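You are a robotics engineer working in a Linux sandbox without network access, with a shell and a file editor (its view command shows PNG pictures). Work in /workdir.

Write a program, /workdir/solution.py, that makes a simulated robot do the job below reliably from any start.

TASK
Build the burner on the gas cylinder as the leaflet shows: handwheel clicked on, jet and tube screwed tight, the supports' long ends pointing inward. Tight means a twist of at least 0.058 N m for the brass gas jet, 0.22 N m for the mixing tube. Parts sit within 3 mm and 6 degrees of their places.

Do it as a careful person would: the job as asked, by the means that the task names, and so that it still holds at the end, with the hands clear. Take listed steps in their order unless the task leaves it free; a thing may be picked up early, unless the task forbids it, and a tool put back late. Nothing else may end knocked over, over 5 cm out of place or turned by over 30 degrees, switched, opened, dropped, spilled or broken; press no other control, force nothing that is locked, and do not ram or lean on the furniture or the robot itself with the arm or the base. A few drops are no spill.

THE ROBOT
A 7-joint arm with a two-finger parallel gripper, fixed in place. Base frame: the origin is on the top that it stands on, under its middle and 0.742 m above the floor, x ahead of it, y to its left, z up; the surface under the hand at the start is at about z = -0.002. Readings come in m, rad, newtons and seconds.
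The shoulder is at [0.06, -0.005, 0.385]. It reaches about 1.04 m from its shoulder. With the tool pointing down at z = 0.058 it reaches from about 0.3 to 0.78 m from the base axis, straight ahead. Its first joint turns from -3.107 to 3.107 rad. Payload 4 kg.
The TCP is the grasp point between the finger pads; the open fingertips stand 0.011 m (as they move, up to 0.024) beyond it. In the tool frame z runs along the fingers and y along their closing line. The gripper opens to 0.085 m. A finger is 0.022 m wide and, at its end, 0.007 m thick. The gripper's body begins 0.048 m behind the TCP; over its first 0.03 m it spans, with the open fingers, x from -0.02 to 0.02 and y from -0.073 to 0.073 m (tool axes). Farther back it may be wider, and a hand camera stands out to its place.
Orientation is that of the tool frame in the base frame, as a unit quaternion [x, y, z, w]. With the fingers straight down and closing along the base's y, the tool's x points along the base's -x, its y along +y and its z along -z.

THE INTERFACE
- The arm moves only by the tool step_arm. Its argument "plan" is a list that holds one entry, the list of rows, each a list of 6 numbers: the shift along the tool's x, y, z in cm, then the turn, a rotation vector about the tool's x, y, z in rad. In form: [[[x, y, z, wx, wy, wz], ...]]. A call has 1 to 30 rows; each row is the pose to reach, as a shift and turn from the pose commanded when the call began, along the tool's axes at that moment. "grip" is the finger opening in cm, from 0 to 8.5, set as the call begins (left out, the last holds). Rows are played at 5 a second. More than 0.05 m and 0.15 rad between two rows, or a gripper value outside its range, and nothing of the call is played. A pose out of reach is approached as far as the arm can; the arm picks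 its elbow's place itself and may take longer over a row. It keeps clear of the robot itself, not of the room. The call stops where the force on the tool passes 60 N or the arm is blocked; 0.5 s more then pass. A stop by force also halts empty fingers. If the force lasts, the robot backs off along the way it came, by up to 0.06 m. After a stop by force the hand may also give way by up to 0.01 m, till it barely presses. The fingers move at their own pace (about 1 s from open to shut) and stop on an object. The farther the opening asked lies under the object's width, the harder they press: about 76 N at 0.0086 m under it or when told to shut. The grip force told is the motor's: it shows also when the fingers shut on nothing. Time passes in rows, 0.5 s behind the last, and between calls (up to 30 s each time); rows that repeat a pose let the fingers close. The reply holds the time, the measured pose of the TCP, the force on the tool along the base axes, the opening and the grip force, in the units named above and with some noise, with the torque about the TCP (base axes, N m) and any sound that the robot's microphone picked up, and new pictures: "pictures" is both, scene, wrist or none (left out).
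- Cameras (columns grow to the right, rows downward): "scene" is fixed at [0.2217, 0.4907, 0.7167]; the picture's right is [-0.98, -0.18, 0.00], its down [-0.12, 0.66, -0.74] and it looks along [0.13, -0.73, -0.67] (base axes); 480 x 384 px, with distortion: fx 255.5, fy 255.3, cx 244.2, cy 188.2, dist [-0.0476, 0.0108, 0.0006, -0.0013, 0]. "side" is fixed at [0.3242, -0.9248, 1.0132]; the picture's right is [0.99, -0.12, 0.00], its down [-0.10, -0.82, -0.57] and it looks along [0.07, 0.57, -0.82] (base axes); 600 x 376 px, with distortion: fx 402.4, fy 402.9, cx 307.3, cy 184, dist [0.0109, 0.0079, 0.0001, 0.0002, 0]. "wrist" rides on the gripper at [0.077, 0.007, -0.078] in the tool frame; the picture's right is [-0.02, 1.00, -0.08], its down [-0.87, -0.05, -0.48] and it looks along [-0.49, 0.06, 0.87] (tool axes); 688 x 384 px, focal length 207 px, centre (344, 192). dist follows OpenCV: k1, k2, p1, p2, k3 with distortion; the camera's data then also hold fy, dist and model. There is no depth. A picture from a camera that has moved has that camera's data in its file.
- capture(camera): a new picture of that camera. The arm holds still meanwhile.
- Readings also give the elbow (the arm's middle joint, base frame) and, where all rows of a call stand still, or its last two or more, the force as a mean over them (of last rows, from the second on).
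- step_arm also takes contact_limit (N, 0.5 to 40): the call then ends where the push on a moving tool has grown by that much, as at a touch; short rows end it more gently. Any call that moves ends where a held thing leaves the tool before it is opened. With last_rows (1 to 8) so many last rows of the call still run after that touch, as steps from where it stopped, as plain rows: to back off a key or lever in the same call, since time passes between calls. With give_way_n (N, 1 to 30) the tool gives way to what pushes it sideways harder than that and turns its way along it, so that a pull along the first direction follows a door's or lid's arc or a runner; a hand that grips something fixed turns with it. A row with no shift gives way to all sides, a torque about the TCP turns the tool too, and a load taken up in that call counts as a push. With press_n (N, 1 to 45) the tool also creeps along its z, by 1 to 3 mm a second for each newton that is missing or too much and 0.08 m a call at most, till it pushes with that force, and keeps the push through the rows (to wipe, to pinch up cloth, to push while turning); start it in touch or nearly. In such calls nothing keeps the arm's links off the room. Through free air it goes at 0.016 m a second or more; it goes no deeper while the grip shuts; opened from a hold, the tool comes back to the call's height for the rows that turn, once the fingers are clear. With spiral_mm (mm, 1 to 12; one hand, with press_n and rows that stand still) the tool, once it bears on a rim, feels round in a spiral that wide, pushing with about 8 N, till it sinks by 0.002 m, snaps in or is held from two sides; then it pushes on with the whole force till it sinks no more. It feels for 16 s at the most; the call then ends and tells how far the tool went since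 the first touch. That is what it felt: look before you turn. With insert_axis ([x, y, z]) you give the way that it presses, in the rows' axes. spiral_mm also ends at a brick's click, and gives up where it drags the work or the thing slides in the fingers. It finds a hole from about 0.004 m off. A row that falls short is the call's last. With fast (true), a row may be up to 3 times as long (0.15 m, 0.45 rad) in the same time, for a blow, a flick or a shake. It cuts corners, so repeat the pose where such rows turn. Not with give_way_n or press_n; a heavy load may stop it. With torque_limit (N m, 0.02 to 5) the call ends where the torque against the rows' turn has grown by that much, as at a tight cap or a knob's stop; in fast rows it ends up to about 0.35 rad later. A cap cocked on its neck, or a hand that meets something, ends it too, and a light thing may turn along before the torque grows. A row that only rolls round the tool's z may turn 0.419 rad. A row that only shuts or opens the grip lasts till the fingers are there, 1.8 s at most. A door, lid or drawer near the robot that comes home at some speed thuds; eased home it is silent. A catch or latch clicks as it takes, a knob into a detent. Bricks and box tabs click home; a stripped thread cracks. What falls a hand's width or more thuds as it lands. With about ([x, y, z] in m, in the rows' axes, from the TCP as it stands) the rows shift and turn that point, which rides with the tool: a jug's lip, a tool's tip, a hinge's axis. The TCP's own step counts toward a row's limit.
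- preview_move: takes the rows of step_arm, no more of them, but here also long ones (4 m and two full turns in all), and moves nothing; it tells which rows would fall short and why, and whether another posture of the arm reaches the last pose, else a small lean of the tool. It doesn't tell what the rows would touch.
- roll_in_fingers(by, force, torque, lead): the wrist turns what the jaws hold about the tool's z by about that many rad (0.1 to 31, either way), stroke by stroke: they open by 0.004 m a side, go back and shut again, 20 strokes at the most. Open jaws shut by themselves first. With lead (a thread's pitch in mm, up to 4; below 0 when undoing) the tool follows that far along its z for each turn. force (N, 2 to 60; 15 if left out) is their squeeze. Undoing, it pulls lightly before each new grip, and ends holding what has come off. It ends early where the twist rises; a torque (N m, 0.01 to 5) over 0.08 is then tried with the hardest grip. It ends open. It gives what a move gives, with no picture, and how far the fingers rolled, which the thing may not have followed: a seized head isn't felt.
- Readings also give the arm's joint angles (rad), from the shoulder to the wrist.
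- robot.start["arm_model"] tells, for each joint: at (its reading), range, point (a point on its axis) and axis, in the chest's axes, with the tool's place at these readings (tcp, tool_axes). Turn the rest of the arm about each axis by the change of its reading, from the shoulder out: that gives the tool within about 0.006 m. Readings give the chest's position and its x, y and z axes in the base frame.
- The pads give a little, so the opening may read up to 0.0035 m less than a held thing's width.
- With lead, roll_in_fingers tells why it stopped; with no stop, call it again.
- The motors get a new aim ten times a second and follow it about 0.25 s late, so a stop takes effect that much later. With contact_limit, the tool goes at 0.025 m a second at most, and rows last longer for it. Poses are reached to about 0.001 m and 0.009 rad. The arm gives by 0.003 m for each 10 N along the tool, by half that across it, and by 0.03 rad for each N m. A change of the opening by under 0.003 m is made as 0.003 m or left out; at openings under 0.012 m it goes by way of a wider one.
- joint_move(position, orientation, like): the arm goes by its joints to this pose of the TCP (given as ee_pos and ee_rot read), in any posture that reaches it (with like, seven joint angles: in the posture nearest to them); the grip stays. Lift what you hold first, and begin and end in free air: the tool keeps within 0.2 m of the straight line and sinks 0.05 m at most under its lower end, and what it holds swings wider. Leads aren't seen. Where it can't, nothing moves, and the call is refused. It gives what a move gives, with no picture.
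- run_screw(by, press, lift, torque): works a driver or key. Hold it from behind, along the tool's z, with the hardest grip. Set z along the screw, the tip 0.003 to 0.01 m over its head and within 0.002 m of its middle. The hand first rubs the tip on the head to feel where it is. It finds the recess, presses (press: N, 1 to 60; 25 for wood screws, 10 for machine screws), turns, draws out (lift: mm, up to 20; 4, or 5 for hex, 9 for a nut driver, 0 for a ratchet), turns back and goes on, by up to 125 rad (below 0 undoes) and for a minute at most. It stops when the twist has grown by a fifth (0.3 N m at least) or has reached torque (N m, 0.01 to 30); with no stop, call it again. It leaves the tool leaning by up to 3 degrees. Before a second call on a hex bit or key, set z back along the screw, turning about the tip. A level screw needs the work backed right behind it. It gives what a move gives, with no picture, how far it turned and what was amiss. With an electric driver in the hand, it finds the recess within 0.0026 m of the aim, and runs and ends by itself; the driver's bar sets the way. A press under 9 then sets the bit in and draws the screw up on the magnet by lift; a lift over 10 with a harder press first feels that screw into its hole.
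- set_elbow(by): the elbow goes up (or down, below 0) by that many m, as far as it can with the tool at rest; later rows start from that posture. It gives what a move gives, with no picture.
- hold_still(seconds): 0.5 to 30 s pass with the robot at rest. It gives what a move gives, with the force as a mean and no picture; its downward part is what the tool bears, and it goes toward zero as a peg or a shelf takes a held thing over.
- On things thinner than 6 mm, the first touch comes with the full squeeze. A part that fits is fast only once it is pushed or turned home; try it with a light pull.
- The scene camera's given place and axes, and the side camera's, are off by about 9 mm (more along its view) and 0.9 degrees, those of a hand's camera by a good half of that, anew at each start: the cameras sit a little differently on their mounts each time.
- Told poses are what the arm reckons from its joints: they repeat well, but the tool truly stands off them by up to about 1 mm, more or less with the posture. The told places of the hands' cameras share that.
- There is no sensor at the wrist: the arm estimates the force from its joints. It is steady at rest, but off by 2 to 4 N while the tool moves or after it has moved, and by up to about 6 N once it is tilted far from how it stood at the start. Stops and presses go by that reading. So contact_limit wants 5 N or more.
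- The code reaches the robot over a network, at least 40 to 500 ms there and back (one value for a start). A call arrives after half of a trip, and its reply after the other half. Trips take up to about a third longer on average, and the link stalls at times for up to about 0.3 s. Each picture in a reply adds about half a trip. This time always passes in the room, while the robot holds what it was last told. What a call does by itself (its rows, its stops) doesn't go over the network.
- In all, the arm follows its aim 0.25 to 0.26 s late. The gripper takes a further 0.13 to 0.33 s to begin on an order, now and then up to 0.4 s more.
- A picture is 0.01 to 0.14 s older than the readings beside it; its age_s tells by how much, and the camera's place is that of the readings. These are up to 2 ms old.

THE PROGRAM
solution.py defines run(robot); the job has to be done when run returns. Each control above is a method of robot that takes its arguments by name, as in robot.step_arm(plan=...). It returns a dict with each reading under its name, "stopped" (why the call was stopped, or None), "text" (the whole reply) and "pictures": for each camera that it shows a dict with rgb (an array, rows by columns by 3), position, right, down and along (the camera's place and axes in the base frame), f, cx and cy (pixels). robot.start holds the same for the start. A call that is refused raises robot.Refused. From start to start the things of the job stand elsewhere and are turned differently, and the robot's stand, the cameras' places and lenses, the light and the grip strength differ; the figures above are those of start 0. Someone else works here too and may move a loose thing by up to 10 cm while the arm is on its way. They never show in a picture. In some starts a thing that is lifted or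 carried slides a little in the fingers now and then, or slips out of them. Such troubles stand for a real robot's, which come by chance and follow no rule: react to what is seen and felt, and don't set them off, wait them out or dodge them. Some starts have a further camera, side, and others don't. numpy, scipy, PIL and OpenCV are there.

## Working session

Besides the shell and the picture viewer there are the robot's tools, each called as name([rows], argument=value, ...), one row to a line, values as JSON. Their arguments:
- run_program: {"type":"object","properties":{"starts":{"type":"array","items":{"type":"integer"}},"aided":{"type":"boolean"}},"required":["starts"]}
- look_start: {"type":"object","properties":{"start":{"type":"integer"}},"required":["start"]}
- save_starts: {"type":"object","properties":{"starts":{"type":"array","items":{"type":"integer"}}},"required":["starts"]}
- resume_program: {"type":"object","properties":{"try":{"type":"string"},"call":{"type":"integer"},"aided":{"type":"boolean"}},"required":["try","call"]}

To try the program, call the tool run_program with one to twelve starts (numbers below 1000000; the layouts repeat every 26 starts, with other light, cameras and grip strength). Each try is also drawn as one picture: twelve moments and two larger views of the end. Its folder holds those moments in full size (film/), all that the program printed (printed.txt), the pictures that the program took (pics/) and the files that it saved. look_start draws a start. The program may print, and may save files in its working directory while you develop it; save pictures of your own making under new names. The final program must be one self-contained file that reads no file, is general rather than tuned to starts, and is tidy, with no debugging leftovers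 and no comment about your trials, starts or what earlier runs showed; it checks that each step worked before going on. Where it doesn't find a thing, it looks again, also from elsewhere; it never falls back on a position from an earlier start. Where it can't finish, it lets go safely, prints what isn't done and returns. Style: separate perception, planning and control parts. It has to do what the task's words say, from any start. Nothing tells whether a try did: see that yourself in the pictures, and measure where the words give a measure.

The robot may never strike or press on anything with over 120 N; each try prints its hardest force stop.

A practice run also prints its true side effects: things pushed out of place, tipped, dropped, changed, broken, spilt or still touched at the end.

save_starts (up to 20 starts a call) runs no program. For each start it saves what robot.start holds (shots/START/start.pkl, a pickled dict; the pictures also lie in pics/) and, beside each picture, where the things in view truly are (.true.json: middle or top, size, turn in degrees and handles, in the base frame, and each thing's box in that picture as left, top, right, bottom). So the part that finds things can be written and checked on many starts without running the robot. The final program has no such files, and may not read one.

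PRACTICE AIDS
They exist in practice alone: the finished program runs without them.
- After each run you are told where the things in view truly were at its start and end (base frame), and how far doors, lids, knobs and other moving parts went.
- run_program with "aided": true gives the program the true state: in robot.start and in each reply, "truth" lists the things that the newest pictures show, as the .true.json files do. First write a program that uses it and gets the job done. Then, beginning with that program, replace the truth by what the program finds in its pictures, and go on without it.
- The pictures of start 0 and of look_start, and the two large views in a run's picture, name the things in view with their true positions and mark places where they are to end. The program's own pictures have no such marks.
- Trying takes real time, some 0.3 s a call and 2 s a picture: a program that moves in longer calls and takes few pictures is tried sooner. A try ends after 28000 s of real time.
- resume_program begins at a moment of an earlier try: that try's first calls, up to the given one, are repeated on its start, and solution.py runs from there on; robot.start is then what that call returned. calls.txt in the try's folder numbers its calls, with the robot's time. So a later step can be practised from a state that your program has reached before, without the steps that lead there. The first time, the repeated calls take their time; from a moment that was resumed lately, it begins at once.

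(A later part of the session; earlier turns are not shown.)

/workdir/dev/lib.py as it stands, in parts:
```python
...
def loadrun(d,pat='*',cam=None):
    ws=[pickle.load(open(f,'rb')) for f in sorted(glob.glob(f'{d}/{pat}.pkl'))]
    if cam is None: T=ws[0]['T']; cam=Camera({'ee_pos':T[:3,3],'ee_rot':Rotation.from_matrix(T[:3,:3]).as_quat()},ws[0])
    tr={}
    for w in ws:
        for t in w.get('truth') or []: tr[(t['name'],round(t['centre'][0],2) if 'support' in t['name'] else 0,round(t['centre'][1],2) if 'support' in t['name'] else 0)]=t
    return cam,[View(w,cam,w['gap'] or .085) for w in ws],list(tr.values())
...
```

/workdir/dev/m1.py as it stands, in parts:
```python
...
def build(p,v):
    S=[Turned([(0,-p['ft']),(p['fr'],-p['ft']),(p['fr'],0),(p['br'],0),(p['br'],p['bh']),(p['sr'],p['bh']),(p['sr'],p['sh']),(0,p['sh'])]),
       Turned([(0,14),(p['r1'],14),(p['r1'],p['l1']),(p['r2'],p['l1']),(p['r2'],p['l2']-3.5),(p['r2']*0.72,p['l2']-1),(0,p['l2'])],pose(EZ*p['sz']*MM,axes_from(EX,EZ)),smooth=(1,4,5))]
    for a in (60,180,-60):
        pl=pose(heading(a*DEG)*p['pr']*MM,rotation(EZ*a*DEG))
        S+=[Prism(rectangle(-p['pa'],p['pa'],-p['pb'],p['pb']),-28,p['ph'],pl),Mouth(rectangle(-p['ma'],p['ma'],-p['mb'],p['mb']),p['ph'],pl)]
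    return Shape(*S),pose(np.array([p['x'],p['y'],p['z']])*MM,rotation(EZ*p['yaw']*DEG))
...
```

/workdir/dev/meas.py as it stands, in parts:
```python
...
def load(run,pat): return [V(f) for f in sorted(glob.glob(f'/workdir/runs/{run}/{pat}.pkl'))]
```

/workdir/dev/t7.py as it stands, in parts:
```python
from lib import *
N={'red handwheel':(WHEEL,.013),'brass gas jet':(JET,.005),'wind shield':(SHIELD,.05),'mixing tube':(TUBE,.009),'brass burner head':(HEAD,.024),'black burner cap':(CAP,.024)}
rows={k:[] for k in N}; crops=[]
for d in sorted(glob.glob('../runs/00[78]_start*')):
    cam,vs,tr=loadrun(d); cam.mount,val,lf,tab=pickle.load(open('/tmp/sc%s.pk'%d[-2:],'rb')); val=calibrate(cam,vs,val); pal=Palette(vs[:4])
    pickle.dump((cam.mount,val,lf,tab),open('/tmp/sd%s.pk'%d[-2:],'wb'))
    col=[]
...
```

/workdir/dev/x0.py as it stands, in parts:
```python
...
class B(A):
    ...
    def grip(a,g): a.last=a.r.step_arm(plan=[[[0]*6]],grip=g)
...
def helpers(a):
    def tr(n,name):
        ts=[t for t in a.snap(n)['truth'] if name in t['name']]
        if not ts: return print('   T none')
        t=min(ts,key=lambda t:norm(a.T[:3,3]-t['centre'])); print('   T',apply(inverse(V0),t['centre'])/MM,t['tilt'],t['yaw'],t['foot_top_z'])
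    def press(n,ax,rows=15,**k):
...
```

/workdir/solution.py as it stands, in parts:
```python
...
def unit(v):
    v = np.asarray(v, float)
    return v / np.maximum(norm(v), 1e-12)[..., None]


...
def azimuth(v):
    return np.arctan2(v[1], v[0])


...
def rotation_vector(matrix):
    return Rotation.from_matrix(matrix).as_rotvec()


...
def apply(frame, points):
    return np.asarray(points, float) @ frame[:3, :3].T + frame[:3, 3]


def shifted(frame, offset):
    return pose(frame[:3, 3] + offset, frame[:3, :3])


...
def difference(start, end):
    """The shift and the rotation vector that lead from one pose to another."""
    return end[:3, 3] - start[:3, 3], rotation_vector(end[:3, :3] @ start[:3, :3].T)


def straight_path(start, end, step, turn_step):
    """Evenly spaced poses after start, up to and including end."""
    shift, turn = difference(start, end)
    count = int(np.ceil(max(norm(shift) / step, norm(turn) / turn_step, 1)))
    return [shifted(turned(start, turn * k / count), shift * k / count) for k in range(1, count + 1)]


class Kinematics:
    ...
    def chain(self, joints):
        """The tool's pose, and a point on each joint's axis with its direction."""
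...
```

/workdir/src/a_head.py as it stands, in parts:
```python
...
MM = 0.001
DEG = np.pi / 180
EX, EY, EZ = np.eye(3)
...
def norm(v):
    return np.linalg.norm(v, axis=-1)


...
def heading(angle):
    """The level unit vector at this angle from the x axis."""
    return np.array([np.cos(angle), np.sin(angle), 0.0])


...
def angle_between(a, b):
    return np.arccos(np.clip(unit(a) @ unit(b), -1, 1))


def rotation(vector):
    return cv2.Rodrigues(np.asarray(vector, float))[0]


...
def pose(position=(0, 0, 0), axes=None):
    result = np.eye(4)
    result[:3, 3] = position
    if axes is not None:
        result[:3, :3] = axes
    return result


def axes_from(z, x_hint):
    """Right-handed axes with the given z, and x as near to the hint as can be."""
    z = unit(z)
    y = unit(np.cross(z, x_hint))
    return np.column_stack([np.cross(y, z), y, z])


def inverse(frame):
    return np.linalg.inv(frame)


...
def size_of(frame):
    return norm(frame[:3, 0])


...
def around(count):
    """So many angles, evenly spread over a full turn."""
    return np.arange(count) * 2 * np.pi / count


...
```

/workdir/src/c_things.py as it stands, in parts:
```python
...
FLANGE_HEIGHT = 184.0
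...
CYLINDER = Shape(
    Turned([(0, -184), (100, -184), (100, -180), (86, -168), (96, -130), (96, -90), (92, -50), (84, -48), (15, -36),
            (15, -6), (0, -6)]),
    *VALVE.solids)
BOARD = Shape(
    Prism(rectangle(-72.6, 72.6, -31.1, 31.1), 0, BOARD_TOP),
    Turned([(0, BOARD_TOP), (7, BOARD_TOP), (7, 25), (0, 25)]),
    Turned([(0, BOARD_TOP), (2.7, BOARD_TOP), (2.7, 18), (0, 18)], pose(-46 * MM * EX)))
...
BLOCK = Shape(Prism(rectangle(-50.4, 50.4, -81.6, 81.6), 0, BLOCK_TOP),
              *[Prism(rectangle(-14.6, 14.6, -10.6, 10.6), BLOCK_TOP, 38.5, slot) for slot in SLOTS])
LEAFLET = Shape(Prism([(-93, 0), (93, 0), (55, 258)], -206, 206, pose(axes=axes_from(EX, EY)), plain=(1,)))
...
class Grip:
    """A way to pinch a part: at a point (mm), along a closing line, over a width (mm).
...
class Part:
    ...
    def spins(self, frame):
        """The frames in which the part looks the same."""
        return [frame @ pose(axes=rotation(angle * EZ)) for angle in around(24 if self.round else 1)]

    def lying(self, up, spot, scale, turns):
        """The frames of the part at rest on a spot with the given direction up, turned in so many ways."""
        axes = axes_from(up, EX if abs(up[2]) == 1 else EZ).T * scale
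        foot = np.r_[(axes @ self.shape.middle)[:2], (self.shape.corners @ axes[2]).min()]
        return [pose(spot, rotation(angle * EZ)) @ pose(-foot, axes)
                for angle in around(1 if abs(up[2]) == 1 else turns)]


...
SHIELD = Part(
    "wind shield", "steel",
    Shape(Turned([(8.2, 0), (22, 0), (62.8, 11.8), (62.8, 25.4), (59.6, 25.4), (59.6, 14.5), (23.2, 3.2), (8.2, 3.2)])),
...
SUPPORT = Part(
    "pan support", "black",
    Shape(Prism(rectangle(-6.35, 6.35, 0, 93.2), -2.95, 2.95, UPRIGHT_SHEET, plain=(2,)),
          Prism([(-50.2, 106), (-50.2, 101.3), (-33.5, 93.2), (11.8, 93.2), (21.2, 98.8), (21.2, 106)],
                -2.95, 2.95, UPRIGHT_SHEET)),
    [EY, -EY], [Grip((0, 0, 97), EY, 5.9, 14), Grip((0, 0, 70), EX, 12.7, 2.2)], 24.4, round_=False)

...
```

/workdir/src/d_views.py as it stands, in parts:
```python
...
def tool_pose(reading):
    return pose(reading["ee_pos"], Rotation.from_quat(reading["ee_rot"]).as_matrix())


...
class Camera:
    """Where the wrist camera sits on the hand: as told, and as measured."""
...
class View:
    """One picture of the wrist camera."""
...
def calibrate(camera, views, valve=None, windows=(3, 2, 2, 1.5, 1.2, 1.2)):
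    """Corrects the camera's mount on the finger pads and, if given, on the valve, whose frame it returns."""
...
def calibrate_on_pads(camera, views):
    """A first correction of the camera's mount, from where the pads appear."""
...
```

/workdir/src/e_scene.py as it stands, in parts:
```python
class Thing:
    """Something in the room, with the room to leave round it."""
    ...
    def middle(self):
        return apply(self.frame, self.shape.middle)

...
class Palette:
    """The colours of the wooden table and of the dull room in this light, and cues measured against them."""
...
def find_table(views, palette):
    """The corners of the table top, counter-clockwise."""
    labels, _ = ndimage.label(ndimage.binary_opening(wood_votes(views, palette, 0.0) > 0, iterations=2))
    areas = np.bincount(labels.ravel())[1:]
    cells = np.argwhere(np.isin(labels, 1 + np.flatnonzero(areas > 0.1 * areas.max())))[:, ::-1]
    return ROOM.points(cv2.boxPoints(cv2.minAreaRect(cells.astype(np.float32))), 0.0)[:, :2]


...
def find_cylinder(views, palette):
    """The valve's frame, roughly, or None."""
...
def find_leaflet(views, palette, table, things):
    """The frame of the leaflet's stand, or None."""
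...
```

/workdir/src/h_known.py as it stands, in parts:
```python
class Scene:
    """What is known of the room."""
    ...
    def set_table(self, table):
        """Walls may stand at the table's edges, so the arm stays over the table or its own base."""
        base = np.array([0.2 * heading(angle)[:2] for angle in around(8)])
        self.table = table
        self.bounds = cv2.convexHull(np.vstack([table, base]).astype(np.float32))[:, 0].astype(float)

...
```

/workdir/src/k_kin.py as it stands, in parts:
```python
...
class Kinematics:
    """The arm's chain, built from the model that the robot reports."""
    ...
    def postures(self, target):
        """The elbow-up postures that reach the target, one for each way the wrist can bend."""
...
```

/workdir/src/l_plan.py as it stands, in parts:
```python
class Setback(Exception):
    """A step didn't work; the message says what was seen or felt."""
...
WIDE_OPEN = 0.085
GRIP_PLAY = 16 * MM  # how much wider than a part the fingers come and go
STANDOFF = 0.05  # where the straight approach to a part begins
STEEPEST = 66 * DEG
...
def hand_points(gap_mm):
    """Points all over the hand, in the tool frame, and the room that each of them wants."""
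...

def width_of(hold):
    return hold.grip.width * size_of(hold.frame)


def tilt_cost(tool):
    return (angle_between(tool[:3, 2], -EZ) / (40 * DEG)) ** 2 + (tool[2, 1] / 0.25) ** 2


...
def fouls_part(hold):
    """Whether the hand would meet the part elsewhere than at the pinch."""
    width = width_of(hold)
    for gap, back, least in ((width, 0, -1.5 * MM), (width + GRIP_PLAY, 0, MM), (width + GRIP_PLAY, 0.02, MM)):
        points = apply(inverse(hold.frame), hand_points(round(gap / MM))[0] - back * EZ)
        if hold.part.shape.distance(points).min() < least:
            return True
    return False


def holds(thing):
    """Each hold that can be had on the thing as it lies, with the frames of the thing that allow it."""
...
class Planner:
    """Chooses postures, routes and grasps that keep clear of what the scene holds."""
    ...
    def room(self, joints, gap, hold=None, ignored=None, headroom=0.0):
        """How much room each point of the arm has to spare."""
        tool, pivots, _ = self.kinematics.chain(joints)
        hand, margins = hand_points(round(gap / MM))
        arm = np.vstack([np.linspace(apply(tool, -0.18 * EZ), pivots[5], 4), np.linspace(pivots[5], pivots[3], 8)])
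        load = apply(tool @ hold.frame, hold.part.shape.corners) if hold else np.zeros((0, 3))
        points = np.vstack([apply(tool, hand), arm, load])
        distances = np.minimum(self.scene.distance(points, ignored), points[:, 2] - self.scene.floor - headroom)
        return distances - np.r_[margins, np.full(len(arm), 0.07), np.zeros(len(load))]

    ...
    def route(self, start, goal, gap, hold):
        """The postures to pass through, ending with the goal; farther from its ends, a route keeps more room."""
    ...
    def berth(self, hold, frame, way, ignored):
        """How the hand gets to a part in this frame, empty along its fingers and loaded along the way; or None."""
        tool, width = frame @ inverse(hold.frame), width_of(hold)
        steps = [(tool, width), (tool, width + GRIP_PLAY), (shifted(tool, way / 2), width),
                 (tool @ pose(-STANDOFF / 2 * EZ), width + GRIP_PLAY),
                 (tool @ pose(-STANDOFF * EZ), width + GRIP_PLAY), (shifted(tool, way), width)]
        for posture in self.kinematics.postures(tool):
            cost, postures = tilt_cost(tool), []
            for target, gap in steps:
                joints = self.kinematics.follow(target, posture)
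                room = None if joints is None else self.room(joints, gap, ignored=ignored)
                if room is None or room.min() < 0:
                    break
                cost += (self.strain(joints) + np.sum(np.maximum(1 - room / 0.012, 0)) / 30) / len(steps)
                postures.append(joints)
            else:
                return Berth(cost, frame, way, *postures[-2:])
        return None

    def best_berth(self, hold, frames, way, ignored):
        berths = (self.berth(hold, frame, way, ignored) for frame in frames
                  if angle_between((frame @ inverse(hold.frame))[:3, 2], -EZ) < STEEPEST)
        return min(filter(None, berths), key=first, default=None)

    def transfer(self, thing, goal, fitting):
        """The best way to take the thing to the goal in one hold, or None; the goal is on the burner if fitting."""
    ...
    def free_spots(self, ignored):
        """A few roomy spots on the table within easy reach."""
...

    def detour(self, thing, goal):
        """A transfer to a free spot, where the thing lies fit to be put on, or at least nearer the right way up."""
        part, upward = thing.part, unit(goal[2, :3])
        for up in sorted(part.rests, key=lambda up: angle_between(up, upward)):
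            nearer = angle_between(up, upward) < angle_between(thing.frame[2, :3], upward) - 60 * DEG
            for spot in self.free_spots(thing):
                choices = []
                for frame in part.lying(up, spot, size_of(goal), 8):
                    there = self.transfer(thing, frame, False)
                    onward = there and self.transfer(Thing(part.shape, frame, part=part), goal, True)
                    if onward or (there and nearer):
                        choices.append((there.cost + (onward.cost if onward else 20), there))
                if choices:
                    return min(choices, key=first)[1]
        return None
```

```bash
cd /workdir/dev && cat >> lib.py <<'EOF'
NAMES={'red handwheel':WHEEL,'brass gas jet':JET,'wind shield':SHIELD,'mixing tube':TUBE,'brass burner head':HEAD,'black burner cap':CAP,'pan support':SUPPORT}
def truth_thing(t,s):
    c=np.array(t['centre']); y=t['yaw']*DEG; ti=t['tilt']*DEG; p=NAMES.get(t['name'])
    sh=p.shape if p else {'parts board':BOARD,'slotted block':BLOCK,'leaflet':LEAFLET}.get(t['name'])
    if sh is None: return None
    R=rotation(y*EZ)
    if p is SUPPORT: R=R@rotation(-ti*EY)
    elif p and t['tilt']>20: R=axes_from(heading(y-90*DEG)*np.sin(ti)+EZ*np.cos(ti),EZ)
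    return Thing(sh,pose(c,R*s)@pose(-sh.middle),part=p)
EOF
cat > t8.py <<'EOF'
from lib import *
kin=Kinematics(pickle.load(open('../shots/0/start.pkl','rb')))
print(len(hand_points(30)[0]))
for d in sorted(glob.glob('../runs/00[78]_start*')):
    if len(sys.argv)>1 and d[-2:] not in sys.argv[1:]: continue
    cam,vs,tr=loadrun(d); _,val,_,_=pickle.load(open('/tmp/sd%s.pk'%d[-2:],'rb')); _,_,lf,tab=pickle.load(open('/tmp/sc%s.pk'%d[-2:],'rb'))
    s=size_of(val); sc=Scene(); sc.set_table(tab); sc.level=sc.floor=[t for t in tr if t['name'] in('wind shield','black burner cap','brass burner head')][0]['foot_top_z'][0]-.0005; sc.headroom=.14
    sc.things+=[Thing(CYLINDER,val),Thing(LEAFLET,lf,.01)]+[x for x in (truth_thing(t,s) for t in tr if t['name']!='leaflet') if x]
    pl=Planner(kin,sc); print('==',d[-2:],val[:3,3],round((val[2,3]-.184*s-sc.level)/MM,1))
    goals={WHEEL:[SPINDLE@pose(96.7*MM*EZ)],JET:[pose(18.2*MM*EZ)],SHIELD:[pose()],TUBE:[pose(9.4*MM*EZ)],HEAD:[pose(42.1*MM*EZ)],CAP:[pose(63.7*MM*EZ)],SUPPORT:[p@pose(-14.6*MM*EZ) for p in POSTS]}
    for part,gs in goals.items():
        for th,g in zip(sorted([x for x in sc.things if x.part is part],key=lambda x:norm(x.middle)),gs):
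            t=time.time(); g=val@g; tf=pl.transfer(th,g,True); kind='direct'
            if tf is None: tf=pl.detour(th,g); kind='DETOUR'
            if tf is None: print('  ',part.name,'NONE',th.middle,round(time.time()-t,1))
            else:
                T=[b.frame@inverse(tf.hold.frame) for b in (tf.pick,tf.place)]; t1=time.time(); sc.things.remove(th)
                try: n=len(pl.route(tf.pick.loaded,tf.place.loaded,width_of(tf.hold),tf.hold))
                except Setback: n='NOROUTE'
                print('  ',part.name[:9].ljust(9),kind,'r%.2f'%norm(th.middle[:2]),'cost %.1f %.1f'%(tf.pick.cost,tf.place.cost),'tilts',[round(angle_between(x[:3,2],-EZ)/DEG) for x in T],'grip',part.grips.index(tf.hold.grip),'t %.1f %.1f'%(t1-t,time.time()-t1),'route',n); sc.things.append(th)
            th.frame=g@pose(-EZ*{JET:.0029,TUBE:.0062}.get(part,0))
EOF
timeout 550 python t8.py 27 28 30 34 48 50
```

```text
585
== 27 [0.515 0.16  0.175] 0.1
   handwheel direct r0.37 cost 0.7 0.1 tilts [0, 0] grip 0 t 0.7 0.4 route 3
   gas jet   DETOUR r0.50 cost 0.6 0.7 tilts [18, 18] grip 0 t 44.2 0.3 route 2
   wind shie direct r0.41 cost 0.0 0.0 tilts [0, 0] grip 0 t 0.8 0.2 route 2
   mixing tu DETOUR r0.56 cost 0.5 0.5 tilts [14, 14] grip 0 t 26.1 0.4 route 3
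   burner he direct r0.37 cost 0.4 0.0 tilts [0, 0] grip 0 t 0.9 0.3 route 2
   burner ca direct r0.51 cost 0.1 0.2 tilts [0, 0] grip 0 t 0.9 0.3 route 2
   pan suppo direct r0.74 cost 0.0 0.0 tilts [3, 0] grip 0 t 0.0 0.2 route 2
   pan suppo direct r0.74 cost 0.0 0.1 tilts [3, 0] grip 0 t 0.0 0.1 route 2
   pan suppo direct r0.74 cost 0.0 0.1 tilts [3, 0] grip 0 t 0.0 0.1 route 1
== 28 [ 0.311 -0.41   0.178] 4.5
   handwheel direct r0.60 cost 0.4 0.0 tilts [0, 0] grip 0 t 0.2 0.1 route 1
   gas jet   direct r0.54 cost 1.1 2.2 tilts [36, 54] grip 0 t 1.3 0.2 route 2
   wind shie direct r0.31 cost 0.5 0.0 tilts [0, 0] grip 0 t 1.2 0.3 route 2
   mixing tu DETOUR r0.50 cost 0.4 0.5 tilts [4, 4] grip 0 t 28.4 0.0 route 1
   burner he direct r0.37 cost 0.4 0.0 tilts [0, 0] grip 0 t 0.7 0.4 route 2
   burner ca direct r0.28 cost 0.5 0.4 tilts [18, 18] grip 0 t 2.1 0.3 route 2
   pan suppo direct r0.73 cost 0.1 0.0 tilts [3, 0] grip 0 t 0.0 0.3 route 2
   pan suppo direct r0.76 cost 0.2 0.3 tilts [15, 18] grip 0 t 0.0 0.1 route 1
   pan suppo direct r0.78 cost 0.2 0.7 tilts [15, 18] grip 0 t 0.1 0.1 route 1
== 30 [ 0.446 -0.118  0.173] 3.9
   handwheel direct r0.59 cost 0.2 0.1 tilts [0, 0] grip 0 t 0.2 0.1 route 1
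   gas jet   DETOUR r0.58 cost 0.6 0.5 tilts [15, 0] grip 1 t 108.2 0.2 route 2
   wind shie direct r0.65 cost 0.0 0.0 tilts [0, 0] grip 0 t 0.8 0.2 route 2
   mixing tu DETOUR r0.35 cost 1.0 0.6 tilts [22, 22] grip 0 t 24.0 0.3 route 3
   burner he direct r0.55 cost 0.5 0.3 tilts [18, 18] grip 0 t 0.9 0.2 route 2
   burner ca direct r0.92 cost 0.9 1.0 tilts [36, 36] grip 0 t 0.5 0.1 route 2
   pan suppo direct r0.29 cost 0.9 0.3 tilts [15, 18] grip 0 t 0.1 0.9 route 3
   pan suppo direct r0.32 cost 0.4 0.3 tilts [15, 18] grip 0 t 0.2 0.1 route 1
   pan suppo direct r0.36 cost 0.6 0.0 tilts [3, 0] grip 0 t 0.1 0.3 route 2
== 34 [0.318 0.148 0.188] 4.3
   handwheel direct r0.29 cost 1.2 0.8 tilts [17, 18] grip 0 t 0.6 1.1 route 3
   gas jet   DETOUR r0.16 cost 1.6 0.5 tilts [36, 6] grip 1 t 44.0 0.6 route 3
   wind shie direct r0.55 cost 0.0 0.0 tilts [0, 0] grip 0 t 0.5 0.2 route 2
   mixing tu DETOUR r0.33 cost 1.3 0.5 tilts [4, 4] grip 0 t 35.8 0.2 route 2
   burner he direct r0.33 cost 0.6 0.1 tilts [0, 0] grip 0 t 1.3 0.3 route 2
   burner ca direct r0.55 cost 0.2 0.3 tilts [0, 0] grip 0 t 0.6 0.2 route 2
   pan suppo direct r0.42 cost 0.0 0.4 tilts [4, 0] grip 0 t 0.0 0.9 route 3
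   pan suppo direct r0.45 cost 0.0 0.2 tilts [4, 0] grip 0 t 0.0 0.1 route 1
   pan suppo direct r0.48 cost 0.0 0.1 tilts [3, 0] grip 0 t 0.0 0.1 route 1
== 48 [ 0.355 -0.328  0.18 ] 4.6
   handwheel direct r0.42 cost 0.4 0.0 tilts [0, 0] grip 0 t 0.2 0.1 route 2
   gas jet   direct r0.47 cost 1.3 2.3 tilts [36, 54] grip 0 t 1.1 0.3 route 2
   wind shie direct r0.33 cost 0.1 0.0 tilts [0, 0] grip 0 t 0.5 0.2 route 2
   mixing tu direct r0.42 cost 1.8 2.0 tilts [40, 54] grip 0 t 0.8 0.1 route 2
   burner he direct r0.18 cost 1.1 0.9 tilts [36, 36] grip 0 t 1.3 0.5 route 2
   burner ca direct r0.40 cost 1.0 1.0 tilts [36, 36] grip 0 t 1.5 0.5 route 4
   pan suppo direct r0.71 cost 0.1 0.0 tilts [3, 0] grip 0 t 0.0 0.1 route 2
   pan suppo direct r0.77 cost 0.2 0.3 tilts [14, 18] grip 0 t 0.0 0.2 route 2
   pan support NONE [ 0.589 -0.583  0.058] 1.2
== 50 [ 0.475 -0.265  0.186] 5.2
   handwheel direct r0.74 cost 0.3 0.1 tilts [0, 0] grip 0 t 0.1 0.1 route 1
   gas jet   DETOUR r0.89 cost 0.9 0.5 tilts [30, 0] grip 1 t 26.6 0.2 route 2
   wind shie direct r0.72 cost 0.0 0.0 tilts [0, 0] grip 0 t 0.6 0.2 route 2
   mixing tu DETOUR r0.62 cost 0.3 0.4 tilts [5, 4] grip 0 t 23.7 0.0 route 1
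   burner he direct r0.90 cost 0.8 1.0 tilts [36, 36] grip 0 t 0.5 0.1 route 2
   burner ca direct r0.72 cost 0.1 0.2 tilts [0, 0] grip 0 t 0.6 0.2 route 2
   pan suppo direct r0.36 cost 0.6 0.1 tilts [3, 0] grip 0 t 0.0 0.3 route 2
   pan suppo direct r0.39 cost 0.4 0.1 tilts [3, 0] grip 0 t 0.0 0.5 route 2
   pan suppo direct r0.42 cost 0.1 0.0 tilts [3, 0] grip 0 t 0.0 0.1 route 1
```

```bash
cd /workdir && python - <<'EOF'
p='/workdir/src/l_plan.py'
s=open(p).read()
a=s.index('    def detour')
s=s[:a]+'''    def detour(self, thing, goal):
        """A transfer to a free spot, where the thing lies fit to be put on, or at least on a better face."""
        part = thing.part
        lies_on = np.argmin([angle_between(up, thing.frame[2, :3]) for up in part.rests])
        for (rank, up), spot in itertools.product(enumerate(part.rests), self.free_spots(thing)):
            frames = sorted(part.lying(up, spot, size_of(goal), 8), key=lambda frame: frame[:3, 2] @ spot)
            for frame in frames[:5]:
                there = self.transfer(thing, frame, False)
                if there and (rank < lies_on or self.transfer(Thing(part.shape, frame, part=part), goal, True)):
                    return there
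        return None
'''
open(p,'w').write(s)
p='/workdir/src/c_things.py'
s=open(p).read()
s=s.replace("[Grip((0, 0, 97), EY, 5.9, 14), Grip((0, 0, 70), EX, 12.7, 2.2)], 24.4, round_=False)","[Grip((0, 0, 97), EY, 5.9, 14), Grip((0, 0, 68), EX, 12.7, 14), Grip((0, 0, 68), EX, 12.7, 2.2)],\n    24.4, round_=False)")
open(p,'w').write(s)
EOF
cd dev && cat > t9.py <<'EOF'
import sys
src=open('t8.py').read()
src=src.replace("if tf is None: tf=pl.detour","""if tf is None:
                for h,fr in holds(th):
                    if h.grip.fits and min(angle_between((f@inverse(h.frame))[:3,2],-EZ) for f in part.spins(g))<STEEPEST:
                        T=fr[0]@inverse(h.frame); qs=kin.postures(T); rm=[pl.room(q,width_of(h)+GRIP_PLAY,ignored=th) for q in qs]
                        print('      ',part.grips.index(h.grip),T[:3,2],T[:3,0],'foul',fouls_part(h),'pick',bool(pl.best_berth(h,fr,STANDOFF*EZ,th)),[(round(r.min()/MM,1),np.vstack([hand_points(round((width_of(h)+GRIP_PLAY)/MM))[0],np.ones((20,3))])[r.argmin()]) for r in rm],'place',bool(pl.best_berth(h,part.spins(g),EZ*.03,th)))
            if tf is None: tf=pl.detour""")
exec(src)
EOF
timeout 550 python t9.py 27 48 | grep -v direct | cut -c1-200 | awk '!(/ -?0\.(259|5|499|258) /)' | head -70
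```

```text
585
== 27 [0.515 0.16  0.175] 0.1
       0 [ 0.745 -0.316 -0.588] [-0.541  0.23  -0.809] foul False pick False [(np.float64(-24.8), array([ 0.094, -0.012, -0.059])), (np.float64(-24.8), array([ 0.094, -0.012, -0.059]))] place True
       0 [ 0.541 -0.23  -0.809] [-0.745  0.316 -0.588] foul False pick False [(np.float64(0.9), array([ 0.094, -0.012, -0.059])), (np.float64(0.9), array([ 0.094, -0.012, -0.059]))] place True
       0 [ 0.699  0.143 -0.701] [ 0.63  -0.587  0.509] foul False pick False [(np.float64(-8.6), array([-0.008,  0.03 ,  0.02 ])), (np.float64(-8.6), array([-0.008,  0.03 ,  0.02 ]))] place True
       0 [ 0.86  -0.046 -0.509] [ 0.383 -0.602  0.701] foul False pick False [] place True
       0 [ 0.86  -0.046 -0.509] [-0.383  0.602 -0.701] foul False pick False [] place True
       0 [ 0.699  0.143 -0.701] [-0.63   0.587 -0.509] foul False pick False [(np.float64(-8.6), array([ 0.008, -0.03 ,  0.02 ])), (np.float64(-8.6), array([ 0.008, -0.03 ,  0.02 ]))] place True
       0 [ 0.541 -0.23  -0.809] [ 0.745 -0.316  0.588] foul False pick False [(np.float64(2.4), array([-0.011,  0.022,  0.023])), (np.float64(2.4), array([-0.011,  0.022,  0.023]))] place True
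       0 [ 0.745 -0.316 -0.588] [ 0.541 -0.23   0.809] foul False pick False [(np.float64(2.2), array([-0.011,  0.022,  0.023])), (np.float64(2.2), array([-0.011,  0.022,  0.023]))] place True
   gas jet   DETOUR r0.50 cost 0.6 0.6 tilts [18, 18] grip 0 t 5.7 0.2 route 2
       0 [-0.133  0.838 -0.53 ] [ 0.083 -0.523 -0.848] foul False pick False [(np.float64(-90.3), array([1., 1., 1.])), (np.float64(-90.3), array([1., 1., 1.]))] place True
       0 [-0.101  0.635 -0.766] [ 0.12  -0.757 -0.643] foul False pick False [(np.float64(-64.7), array([1., 1., 1.])), (np.float64(-64.7), array([1., 1., 1.]))] place True
       0 [-0.499  0.564 -0.658] [0.17  0.808 0.564] foul False pick False [(np.float64(-59.1), array([-0.042, -0.046, -0.1  ])), (np.float64(-59.1), array([-0.042, -0.046, -0.1  ]))] place True
       0 [-0.422  0.786 -0.451] [0.315 0.594 0.74 ] foul False pick False [(np.float64(-103.5), array([1., 1., 1.])), (np.float64(-103.5), array([1., 1., 1.]))] place True
       0 [-0.422  0.786 -0.451] [-0.315 -0.594 -0.74 ] foul False pick False [(np.float64(-103.5), array([1., 1., 1.])), (np.float64(-103.5), array([1., 1., 1.]))] place True
       0 [-0.499  0.564 -0.658] [-0.17  -0.808 -0.564] foul False pick False [(np.float64(-62.7), array([ 0.075, -0.023, -0.14 ])), (np.float64(-62.7), array([ 0.075, -0.023, -0.14 ]))] place True
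       0 [-0.101  0.635 -0.766] [-0.12   0.757  0.643] foul False pick False [(np.float64(-64.7), array([1., 1., 1.])), (np.float64(-64.7), array([1., 1., 1.]))] place True
       0 [-0.133  0.838 -0.53 ] [-0.083  0.523  0.848] foul False pick False [(np.float64(-90.3), array([1., 1., 1.])), (np.float64(-90.3), array([1., 1., 1.]))] place True
== 48 [ 0.355 -0.328  0.18 ] 4.6
       0 [ 0.038  0.059 -0.998] [-0.543 -0.837 -0.07 ] foul False pick False [] place False
       0 [-0.132 -0.203 -0.97 ] [-0.528 -0.814  0.242] foul False pick False [] place False
       0 [-0.289 -0.444 -0.848] [-0.462 -0.711  0.53 ] foul False pick False [] place False
       0 [-0.417 -0.642 -0.643] [-0.35  -0.539  0.766] foul False pick False [] place False
       0 [ 0.462  0.711 -0.53 ] [-0.289 -0.444 -0.848] foul False pick False [] place False
       0 [ 0.35   0.539 -0.766] [-0.417 -0.642 -0.643] foul False pick False [] place True
       0 [ 0.204  0.314 -0.927] [-0.505 -0.778 -0.375] foul False pick False [] place True
       0 [ 0.038  0.059 -0.998] [0.543 0.837 0.07 ] foul False pick False [] place True
       0 [ 0.204  0.314 -0.927] [0.505 0.778 0.375] foul False pick False [] place True
       0 [ 0.35   0.539 -0.766] [0.417 0.642 0.643] foul False pick False [] place True
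       0 [ 0.462  0.711 -0.53 ] [0.289 0.444 0.848] foul False pick False [] place False
       0 [-0.417 -0.642 -0.643] [ 0.35   0.539 -0.766] foul False pick False [] place False
       0 [-0.289 -0.444 -0.848] [ 0.462  0.711 -0.53 ] foul False pick False [] place False
       0 [-0.132 -0.203 -0.97 ] [ 0.528  0.814 -0.242] foul False pick False [] place True
       1 [ 0.038  0.059 -0.998] [-0.839  0.545  0.   ] foul True pick False [] place True
       1 [-0.462  0.367 -0.807] [-0.701  0.406  0.586] foul True pick False [] place True
       1 [-0.656  0.475 -0.586] [-0.524  0.273  0.807] foul False pick False [] place True
       1 [ 0.701 -0.406 -0.586] [-0.462  0.367 -0.807] foul False pick False [(np.float64(-1.1), array([1., 1., 1.])), (np.float64(-1.3), array([1., 1., 1.]))] place True
       1 [ 0.524 -0.273 -0.807] [-0.656  0.475 -0.586] foul True pick True [(np.float64(29.7), array([ 0.011, -0.015,  0.023])), (np.float64(29.7), array([ 0.011, -0.015,  0.023]))] place True
       1 [ 0.295 -0.113 -0.949] [-0.786  0.536 -0.308] foul True pick True [(np.float64(29.9), array([ 0.011, -0.015,  0.023])), (np.float64(29.9), array([ 0.011, -0.015,  0.023]))] place True
       1 [ 0.038  0.059 -0.998] [ 0.839 -0.545  0.   ] foul True pick False [] place True
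       1 [ 0.295 -0.113 -0.949] [ 0.786 -0.536  0.308] foul True pick True [(np.float64(29.9), array([-0.011,  0.015,  0.023])), (np.float64(29.9), array([-0.011,  0.015,  0.023]))] place True
       1 [ 0.524 -0.273 -0.807] [ 0.656 -0.475  0.586] foul True pick True [(np.float64(29.7), array([-0.011,  0.015,  0.023])), (np.float64(29.7), array([-0.011,  0.015,  0.023]))] place True
       1 [ 0.701 -0.406 -0.586] [ 0.462 -0.367  0.807] foul False pick False [(np.float64(-1.2), array([1., 1., 1.])), (np.float64(-1.4), array([1., 1., 1.]))] place True
       1 [-0.656  0.475 -0.586] [ 0.524 -0.273 -0.807] foul False pick False [] place True
       1 [-0.462  0.367 -0.807] [ 0.701 -0.406 -0.586] foul True pick False [] place True
       2 [ 0.038  0.059 -0.998] [-0.839  0.545  0.   ] foul True pick False [] place True
       2 [-0.462  0.367 -0.807] [-0.701  0.406  0.586] foul True pick False [] place True
       2 [-0.656  0.475 -0.586] [-0.524  0.273  0.807] foul True pick False [] place True
       2 [ 0.701 -0.406 -0.586] [-0.462  0.367 -0.807] foul True pick True [(np.float64(6.6), array([1., 1., 1.])), (np.float64(6.6), array([1., 1., 1.]))] place True
       2 [ 0.524 -0.273 -0.807] [-0.656  0.475 -0.586] foul True pick True [(np.float64(41.5), array([ 0.011, -0.015,  0.023])), (np.float64(41.5), array([ 0.011, -0.015,  0.023]))] place True
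       2 [ 0.295 -0.113 -0.949] [-0.786  0.536 -0.308] foul True pick True [(np.float64(41.7), array([ 0.011, -0.015,  0.023])), (np.float64(41.7), array([ 0.011, -0.015,  0.023]))] place True
       2 [ 0.038  0.059 -0.998] [ 0.839 -0.545  0.   ] foul True pick False [] place True
       2 [ 0.295 -0.113 -0.949] [ 0.786 -0.536  0.308] foul True pick True [(np.float64(41.7), array([-0.011,  0.015,  0.023])), (np.float64(41.7), array([-0.011,  0.015,  0.023]))] place True
       2 [ 0.524 -0.273 -0.807] [ 0.656 -0.475  0.586] foul True pick True [(np.float64(41.5), array([-0.011,  0.015,  0.023])), (np.float64(41.5), array([-0.011,  0.015,  0.023]))] place True
       2 [ 0.701 -0.406 -0.586] [ 0.462 -0.367  0.807] foul True pick True [(np.float64(6.6), array([1., 1., 1.])), (np.float64(6.5), array([1., 1., 1.]))] place True
       2 [-0.656  0.475 -0.586] [ 0.524 -0.273 -0.807] foul True pick False [] place True
       2 [-0.462  0.367 -0.807] [ 0.701 -0.406 -0.586] foul True pick False [] place True
   pan support NONE [ 0.589 -0.583  0.058] 2.4
```

```bash
cd /workdir && python - <<'EOF'
p='/workdir/src/c_things.py'
s=open(p).read()
s=s.replace("[EY, -EY], [Grip((0, 0, 97), EY, 5.9, 14), Grip((0, 0, 68), EX, 12.7, 14), Grip((0, 0, 68), EX, 12.7, 2.2)],\n    24.4, round_=False)",
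"[EY, -EY], [Grip((0, 0, 97), EY, 5.9, 14), Grip((0, 0, 68), EX, 12.7, 14), Grip((0, 0, 64), EX, 12.7, 2.2),\n                Grip((-14.5, 0, 103.5), EX, 71.4, 7)], 24.4, round_=False)")
open(p,'w').write(s)
p='/workdir/src/l_plan.py'
s=open(p).read()
s=s.replace('''def tilt_cost''','''def opening_for(hold):
    return min(width_of(hold) + GRIP_PLAY, WIDE_OPEN)


def tilt_cost''',1)
s=s.replace('''    width = width_of(hold)
    for gap, back, least in ((width, 0, -1.5 * MM), (width + GRIP_PLAY, 0, MM), (width + GRIP_PLAY, 0.02, MM)):''','''    for gap, back, least in ((width_of(hold), 0, -1.5 * MM), (opening_for(hold), 0, MM), (opening_for(hold), 0.02, MM)):''')
s=s.replace('''        tool, width = frame @ inverse(hold.frame), width_of(hold)
        steps = [(tool, width), (tool, width + GRIP_PLAY), (shifted(tool, way / 2), width),
                 (tool @ pose(-STANDOFF / 2 * EZ), width + GRIP_PLAY),
                 (tool @ pose(-STANDOFF * EZ), width + GRIP_PLAY), (shifted(tool, way), width)]''','''        tool, shut, wide = frame @ inverse(hold.frame), width_of(hold), opening_for(hold)
        steps = [(tool, shut), (tool, wide), (shifted(tool, way / 2), shut), (backed(tool, STANDOFF / 2), wide),
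                 (backed(tool, STANDOFF), wide), (shifted(tool, way), shut)]''')
s=s.replace('''def width_of(hold):''','''def backed(tool, distance):
    return tool @ pose(-distance * EZ)


def width_of(hold):''')
s=s.replace("np.full(len(arm), 0.07)","np.full(len(arm), 0.065)")
open(p,'w').write(s)
p='/workdir/src/e_scene.py'
s=open(p).read()
s='\n'.join(l for l in s.split('\n') if not l.strip().startswith('print('))
open(p,'w').write(s)
EOF
cat > src/m_arm.py <<'EOF'


# ======================================================================================
# Control
# ======================================================================================

ROWS_PER_SECOND = 5
STILL = [0.0] * 6
TOUCH = 8.0  # newtons at which a careful move ends
YIELD = 0.25 * MM  # how far the arm gives for each newton


class Arm:
    """The robot's controls, in poses of the base frame. A call that loses the held part raises a Setback."""

    def __init__(self, robot, kinematics):
        self.robot, self.kinematics, self.reading = robot, kinematics, robot.start
        self.camera = Camera(self.reading, self.picture())
        self.hold = None

    @property
    def pose(self):
        return tool_pose(self.reading)

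    @property
    def joints(self):
        return np.array(self.reading["joint angles"])

    @property
    def gap(self):
        return float(np.clip(self.reading["finger_gap"], 0, WIDE_OPEN))

    def picture(self):
        return self.robot.capture(camera="wrist")["pictures"]["wrist"]

    def look(self):
        return View(self.picture(), self.camera, self.gap)

    def call(self, control, **arguments):
        """Runs one control; gives why it stopped, or None."""
        try:
            self.reading = control(**arguments)
        except self.robot.Refused as refusal:
            raise Setback(f"the robot refused a move: {refusal}") from None
        if self.hold and self.gap < max(width_of(self.hold) - 5 * MM, 1.5 * MM):
            part, self.hold = self.hold.part, None
            raise Setback(f"the {part.name} isn't in the fingers")
        return self.reading["stopped"]

    def move(self, target, speed=0.08, **options):
        """Goes straight to the target; gives why it stopped, or None."""
        path = straight_path(pose(), inverse(self.pose) @ target, speed / ROWS_PER_SECOND, 0.14)
        rows = [np.r_[100 * step[:3, 3], rotation_vector(step[:3, :3])].tolist() for step in path]
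        return self.call(self.robot.step_arm, plan=[rows[:30]], **options)

    def settle(self, target):
        """Takes out what little the arm is off the target."""
        for _ in range(3):
            shift, turn = difference(self.pose, target)
            if norm(shift) < 0.25 * MM and norm(turn) < 0.25 * DEG:
                break
            self.move(target)

    def swing(self, goal, splits=2):
        """Goes to a posture by the joints, in shorter stretches where the robot won't take it in one."""
        tool = self.kinematics.chain(goal)[0]
        start, held = self.joints, self.hold
        try:
            stopped = self.call(self.robot.joint_move, position=tool[:3, 3].tolist(), like=goal.tolist(),
                                orientation=Rotation.from_matrix(tool[:3, :3]).as_quat().tolist())
        except Setback:
            if not splits or self.hold is not held:
                raise
            self.swing((start + goal) / 2, splits - 1)
            return self.swing(goal, splits - 1)
        if norm(difference(self.pose, tool)[0]) > 0.01:
            self.rest(1.5)
            raise Setback(f"the arm stopped on its way: {stopped}")

    def roll(self, angle):
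        self.call(self.robot.step_arm, plan=[[[0, 0, 0, 0, 0, angle * k / 4] for k in (1, 2, 3, 4, 4)]])

    def rest(self, seconds):
        self.call(self.robot.hold_still, seconds=seconds)

    def open(self, gap):
        self.hold = None
        if abs(gap - self.gap) > 3 * MM:
            self.call(self.robot.step_arm, plan=[[STILL]], grip=float(100 * gap))

    def shut(self, hold):
        self.hold = hold
        self.call(self.robot.step_arm, plan=[[STILL]], grip=0.0)

    def press(self, direction, force, seconds, **options):
        axis = self.pose[:3, :3].T @ unit(direction)
        return self.call(self.robot.step_arm, plan=[[STILL] * (seconds * ROWS_PER_SECOND)], press_n=force,
                         insert_axis=axis.tolist(), **options)
EOF
cat > src/p_job.py <<'EOF'


# ======================================================================================
# The job
# ======================================================================================

class Job:
    def __init__(self, robot):
        kinematics = Kinematics(robot.start)
        self.scene = Scene()
        self.planner = Planner(kinematics, self.scene)
        self.arm = Arm(robot, kinematics)
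        self.overview = []

    def travel(self, goal):
        for joints in self.planner.route(self.arm.joints, goal, self.arm.gap, self.arm.hold):
            self.arm.swing(joints)

    def view_of(self, point, distance, slant, earlier=(), apart=0.0):
        """A list with one new view of the point, or none if the arm can't get one."""
        lookouts = self.planner.lookouts(self.arm.joints, self.arm.camera, point, distance, slant, earlier, apart)
        for joints in lookouts[:3]:
            try:
                self.travel(joints)
            except Setback:
                continue
            self.arm.open(WIDE_OPEN)
            return [self.arm.look()]
        return []

    def views_of(self, point, distance, slant, count, apart):
        views = []
        for _ in range(count):
            views += self.view_of(point, distance, slant, views, apart)
        return views

    def panorama(self):
        self.arm.open(WIDE_OPEN)
        quarter = -np.copysign(90 * DEG, self.arm.joints[6])
        views = [self.arm.look()]
        for _ in range(3):
            self.arm.roll(float(quarter))
            views.append(self.arm.look())
        return views

    def look_over_table(self, phase):
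        """Views of the table from high up, all round the cylinder."""
        middle = np.r_[self.scene.valve[:2, 3], self.scene.level]
        spots = [middle + 0.3 * heading(azimuth(middle) + angle + phase) for angle in around(6)]
        return [view for spot in spots for view in self.view_of(spot, 0.48, 18 * DEG)]

    def survey(self):
        scene, camera = self.scene, self.arm.camera
        views = self.panorama()
        calibrate_on_pads(camera, views[:2])
        scene.palette = Palette(views)
        scene.set_table(find_table(views, scene.palette))
        scene.valve = find_cylinder(views, scene.palette)
        self.overview = views + self.look_over_table(30 * DEG)
        scene.valve = calibrate(camera, self.overview, scene.valve)
        cylinder = Thing(CYLINDER, scene.valve)
        scene.things.append(cylinder)
        scene.things.append(Thing(LEAFLET, find_leaflet(self.overview, scene.palette, scene.table, scene.things), 0.01))
        scene.floor = 0.15
        close = self.views_of(scene.valve[:3, 3], 0.2, 40 * DEG, 5, 35 * DEG)
        cylinder.frame = scene.valve = calibrate(camera, self.overview + close, scene.valve)
        scene.level = apply(scene.valve, -FLANGE_HEIGHT * MM * EZ)[2]


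def run(robot):
    Job(robot).survey()
EOF
cat > dev/hook.py <<'EOF'


# ---- dev hook ----
import pickle as _pk, time as _time, traceback as _tb
np.set_printoptions(precision=3,suppress=True,linewidth=200)
LOG=[]; TRUTH={}
class Rec:
    def __init__(s,r):
        s._r=r; s.start=r.start; s.Refused=r.Refused; LOG.append(('start',{},s._pack(r.start))); s.t=0
    def _pack(s,o):
        o=dict(o); o['pictures']={k:dict(v,rgb=cv2.imencode('.png',np.asarray(v['rgb']))[1]) for k,v in (o.get('pictures') or {}).items() if k=='wrist'}; return o
    def __getattr__(s,n):
        def f(**k):
            try: o=getattr(s._r,n)(**k)
            except s.Refused as e:
                LOG.append((n,k,str(e))); print('  #%d REFUSED'%(len(LOG)-1),n,str(e)[:200]); raise
            LOG.append((n,k,s._pack(o))); s.t=o.get('time') or s.t
            if n=='capture':
                for nm in {t['name'] for t in o.get('truth') or []}: TRUTH[nm]=[t for t in o['truth'] if t['name']==nm]
            ex=[l for l in o['text'].split('\n') if l.split(':')[0] not in ('time','ee_pos','ee_rot','contact_force','mean force','torque','finger_gap','finger_force','joint angles','elbow','chest position','chest axes',"joints allow a turn about the tool's z of")]
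            if ex and n!='capture': print('  #%d t%.0f'%(len(LOG)-1,s.t),n,' | '.join(ex)[:130],o.get('contact_force'))
            return o
        return f
_run=run
def run(robot):
    global ROBOT
    ROBOT=Rec(robot); t=_time.process_time()
    try: _run(ROBOT)
    except Exception: print(_tb.format_exc()[-1500:])
    print('calls',len(LOG),'sim',ROBOT.t,'cpu %.0f'%(_time.process_time()-t))
    _pk.dump(LOG,open('log.pkl','wb'))
EOF
cat > dev/y0.py <<'EOF'


def run(robot):
    j=Job(robot); j.survey(); sc=j.scene; s=size_of(sc.valve)
    print('valve',sc.valve[:3,3],s,'level',sc.level/MM,'true',[TRUTH[n][0]['foot_top_z'][0]/MM for n in ('wind shield','black burner cap','brass burner head','slotted block') if n in TRUTH],'scale',TRUTH['slotted block'][0]['size'][1]/.164,'t',robot.t,len(LOG))
    ths=[x for x in (truth_thing(t,s) for n,ts in TRUTH.items() for t in ts if n!='leaflet') if x]
    sc.things+=ths; sc.floor=sc.level; sc.headroom=.14
    for th in sorted(ths,key=lambda t:azimuth(t.middle)):
        if th.part is SUPPORT or th.shape is BOARD: continue
        n=len(LOG); vs=j.views_of(th.middle+EZ*.04*(th.shape is BLOCK),.14+th.shape.reach*(1 if th.part else 1.1),28*DEG,2,30*DEG)
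        print('close',th.part.name if th.part else 'block',[i for i in range(n,len(LOG)) if LOG[i][0]=='capture'],robot.t)
EOF
cat > dev/build.sh <<'EOF'
#!/bin/bash
# build.sh [extra.py ...]: no argument = final program
cd /workdir
if [ $# -eq 0 ]; then cat src/*.py > solution.py; else
( cat src/*.py; echo; sed -n '/^NAMES=/,/return Thing(sh/p' dev/lib.py; for f in "$@"; do cat dev/$f; done; cat dev/hook.py ) > solution.py; fi
python -m py_compile solution.py && wc -l solution.py
EOF
chmod +x dev/build.sh; dev/build.sh y0.py; cd dev; timeout 550 python t8.py | grep -E "==|NONE|DETOUR|NOROUTE|grip [123]|tilts .(3|5)., (3|5)" | grep -vE "(jet|mixing tu) +direct" | cut -c1-100
```

```text
1386 solution.py
== 27 [0.515 0.16  0.175] 0.1
   gas jet   DETOUR r0.50 cost 0.6 0.6 tilts [18, 18] grip 0 t 2.6 0.2 route 2
   mixing tu DETOUR r0.56 cost 0.5 0.5 tilts [14, 14] grip 0 t 2.2 0.3 route 3
== 28 [ 0.311 -0.41   0.178] 4.5
   mixing tu DETOUR r0.50 cost 0.4 0.4 tilts [4, 4] grip 0 t 1.9 0.0 route 1
== 29 [0.234 0.298 0.178] -2.0
== 30 [ 0.446 -0.118  0.173] 3.9
   gas jet   DETOUR r0.58 cost 0.6 0.5 tilts [15, 0] grip 1 t 20.3 0.1 route 2
   mixing tu DETOUR r0.35 cost 1.0 0.6 tilts [22, 22] grip 0 t 2.3 0.2 route 3
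   burner ca direct r0.92 cost 0.9 1.0 tilts [36, 36] grip 0 t 0.4 0.1 route 2
== 31 [ 0.433 -0.351  0.17 ] -15.1
   gas jet NONE [ 0.744 -0.463  0.001] 17.1
   mixing tube NONE [ 0.566 -0.308  0.008] 60.9
== 32 [0.381 0.278 0.171] 5.6
   gas jet   DETOUR r0.67 cost 0.6 0.6 tilts [0, 0] grip 0 t 2.8 0.0 route 1
   mixing tu DETOUR r0.90 cost 1.6 0.3 tilts [45, 4] grip 1 t 1.2 0.1 route 2
== 33 [ 0.342 -0.431  0.154] -16.9
   mixing tu DETOUR r0.62 cost 0.5 0.3 tilts [16, 4] grip 1 t 3.4 0.4 route 2
   pan suppo direct r0.82 cost 1.0 1.0 tilts [33, 36] grip 0 t 0.0 0.1 route 2
   pan suppo direct r0.87 cost 1.0 1.0 tilts [36, 36] grip 3 t 0.1 0.1 route 2
== 34 [0.318 0.148 0.188] 4.3
   gas jet   DETOUR r0.16 cost 1.6 0.5 tilts [36, 6] grip 1 t 4.7 0.6 route 3
   mixing tu DETOUR r0.33 cost 1.3 0.4 tilts [4, 4] grip 0 t 2.6 0.2 route 2
== 35 [ 0.376 -0.12   0.181] 4.6
   mixing tu DETOUR r0.37 cost 0.5 0.5 tilts [14, 14] grip 0 t 1.5 0.1 route 2
== 36 [ 0.295 -0.373  0.177] 4.6
   gas jet   DETOUR r0.44 cost 0.8 0.5 tilts [24, 9] grip 1 t 3.8 0.3 route 2
   mixing tu DETOUR r0.70 cost 0.5 0.5 tilts [4, 4] grip 0 t 1.6 0.1 route 2
== 37 [ 0.485 -0.108  0.166] -7.9
   burner ca direct r0.92 cost 0.9 1.0 tilts [36, 36] grip 0 t 0.4 0.1 route 2
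== 38 [0.504 0.19  0.175] 3.7
   gas jet   DETOUR r0.89 cost 1.4 0.6 tilts [39, 9] grip 1 t 4.4 0.1 route 2
   mixing tu DETOUR r0.64 cost 0.2 0.4 tilts [5, 5] grip 1 t 5.0 0.1 route 2
   burner he direct r0.95 cost 0.8 1.0 tilts [36, 36] grip 0 t 0.4 0.1 route 2
   burner ca direct r0.90 cost 0.9 1.0 tilts [36, 36] grip 0 t 0.5 0.1 route 2
== 39 [0.273 0.418 0.187] 4.2
   burner ca direct r0.87 cost 0.9 1.1 tilts [36, 36] grip 0 t 0.4 0.1 route 2
   pan suppo direct r0.30 cost 1.3 0.3 tilts [18, 18] grip 3 t 0.2 0.5 route 2
== 40 [0.3   0.24  0.175] -6.5
   gas jet NONE [0.303 0.35  0.002] 62.2
   mixing tu DETOUR r0.55 cost 0.4 0.4 tilts [4, 4] grip 0 t 1.7 0.0 route 1
== 41 [ 0.543 -0.214  0.173] 3.4
   gas jet NONE [ 0.721 -0.5   -0.002] 17.5
   mixing tu DETOUR r0.76 cost 0.6 1.1 tilts [14, 14] grip 0 t 9.9 0.1 route 2
   burner he direct r0.98 cost 2.1 2.0 tilts [54, 54] grip 0 t 0.3 0.2 route 2
== 42 [ 0.32  -0.384  0.177] -3.9
   gas jet   DETOUR r0.79 cost 0.5 0.5 tilts [12, 3] grip 1 t 15.6 0.1 route 2
   mixing tu DETOUR r0.65 cost 0.4 0.5 tilts [14, 14] grip 0 t 4.4 0.1 route 2
   pan suppo direct r0.35 cost 0.6 0.4 tilts [18, 18] grip 3 t 0.2 0.2 route 2
== 43 [0.408 0.131 0.169] 3.8
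   mixing tu DETOUR r0.78 cost 0.5 0.6 tilts [14, 14] grip 0 t 2.3 0.0 route 1
== 44 [ 0.417 -0.208  0.177] 4.5
   gas jet NONE [ 0.357 -0.117  0.001] 62.5
   mixing tu DETOUR r0.34 cost 1.3 0.5 tilts [4, 4] grip 0 t 16.9 0.1 route NOROUTE
   pan suppo direct r0.25 cost 1.5 1.2 tilts [33, 36] grip 0 t 0.2 0.7 route 3
== 45 [0.157 0.5   0.167] -0.8
   gas jet   DETOUR r0.54 cost 0.7 0.5 tilts [15, 0] grip 1 t 5.3 0.1 route 2
   mixing tu DETOUR r0.66 cost 0.5 0.5 tilts [4, 4] grip 0 t 1.4 0.1 route 2
   burner ca direct r0.88 cost 0.9 1.0 tilts [36, 36] grip 0 t 0.4 0.1 route 2
== 46 [ 0.542 -0.031  0.179] 5.1
   gas jet   DETOUR r0.79 cost 1.5 0.6 tilts [18, 18] grip 0 t 6.6 0.1 route 2
   mixing tu DETOUR r0.63 cost 0.5 0.4 tilts [16, 16] grip 1 t 13.9 0.3 route 2
   burner ca direct r0.94 cost 0.9 1.0 tilts [36, 36] grip 0 t 0.4 0.1 route 2
== 47 [0.307 0.127 0.17 ] -1.4
   gas jet   DETOUR r0.30 cost 1.0 0.6 tilts [9, 6] grip 1 t 4.1 0.4 route 3
   mixing tu DETOUR r0.60 cost 0.5 0.5 tilts [4, 4] grip 0 t 3.1 0.1 route 2
== 48 [ 0.355 -0.328  0.18 ] 4.6
   burner he direct r0.18 cost 1.1 0.9 tilts [36, 36] grip 0 t 1.3 0.5 route 2
   burner ca direct r0.40 cost 1.0 1.0 tilts [36, 36] grip 0 t 1.5 0.5 route 4
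   pan suppo direct r0.83 cost 0.3 0.4 tilts [18, 18] grip 3 t 0.0 0.1 route 1
== 49 [ 0.321 -0.407  0.178] 5.6
   mixing tu DETOUR r0.52 cost 0.6 0.5 tilts [14, 14] grip 0 t 1.5 0.1 route 1
== 50 [ 0.475 -0.265  0.186] 5.2
   gas jet   DETOUR r0.89 cost 0.9 0.5 tilts [27, 3] grip 1 t 11.4 0.1 route 2
   mixing tu DETOUR r0.62 cost 0.3 0.4 tilts [5, 4] grip 0 t 10.2 0.6 route 3
   burner he direct r0.90 cost 0.8 1.0 tilts [36, 36] grip 0 t 0.5 0.1 route 2
```

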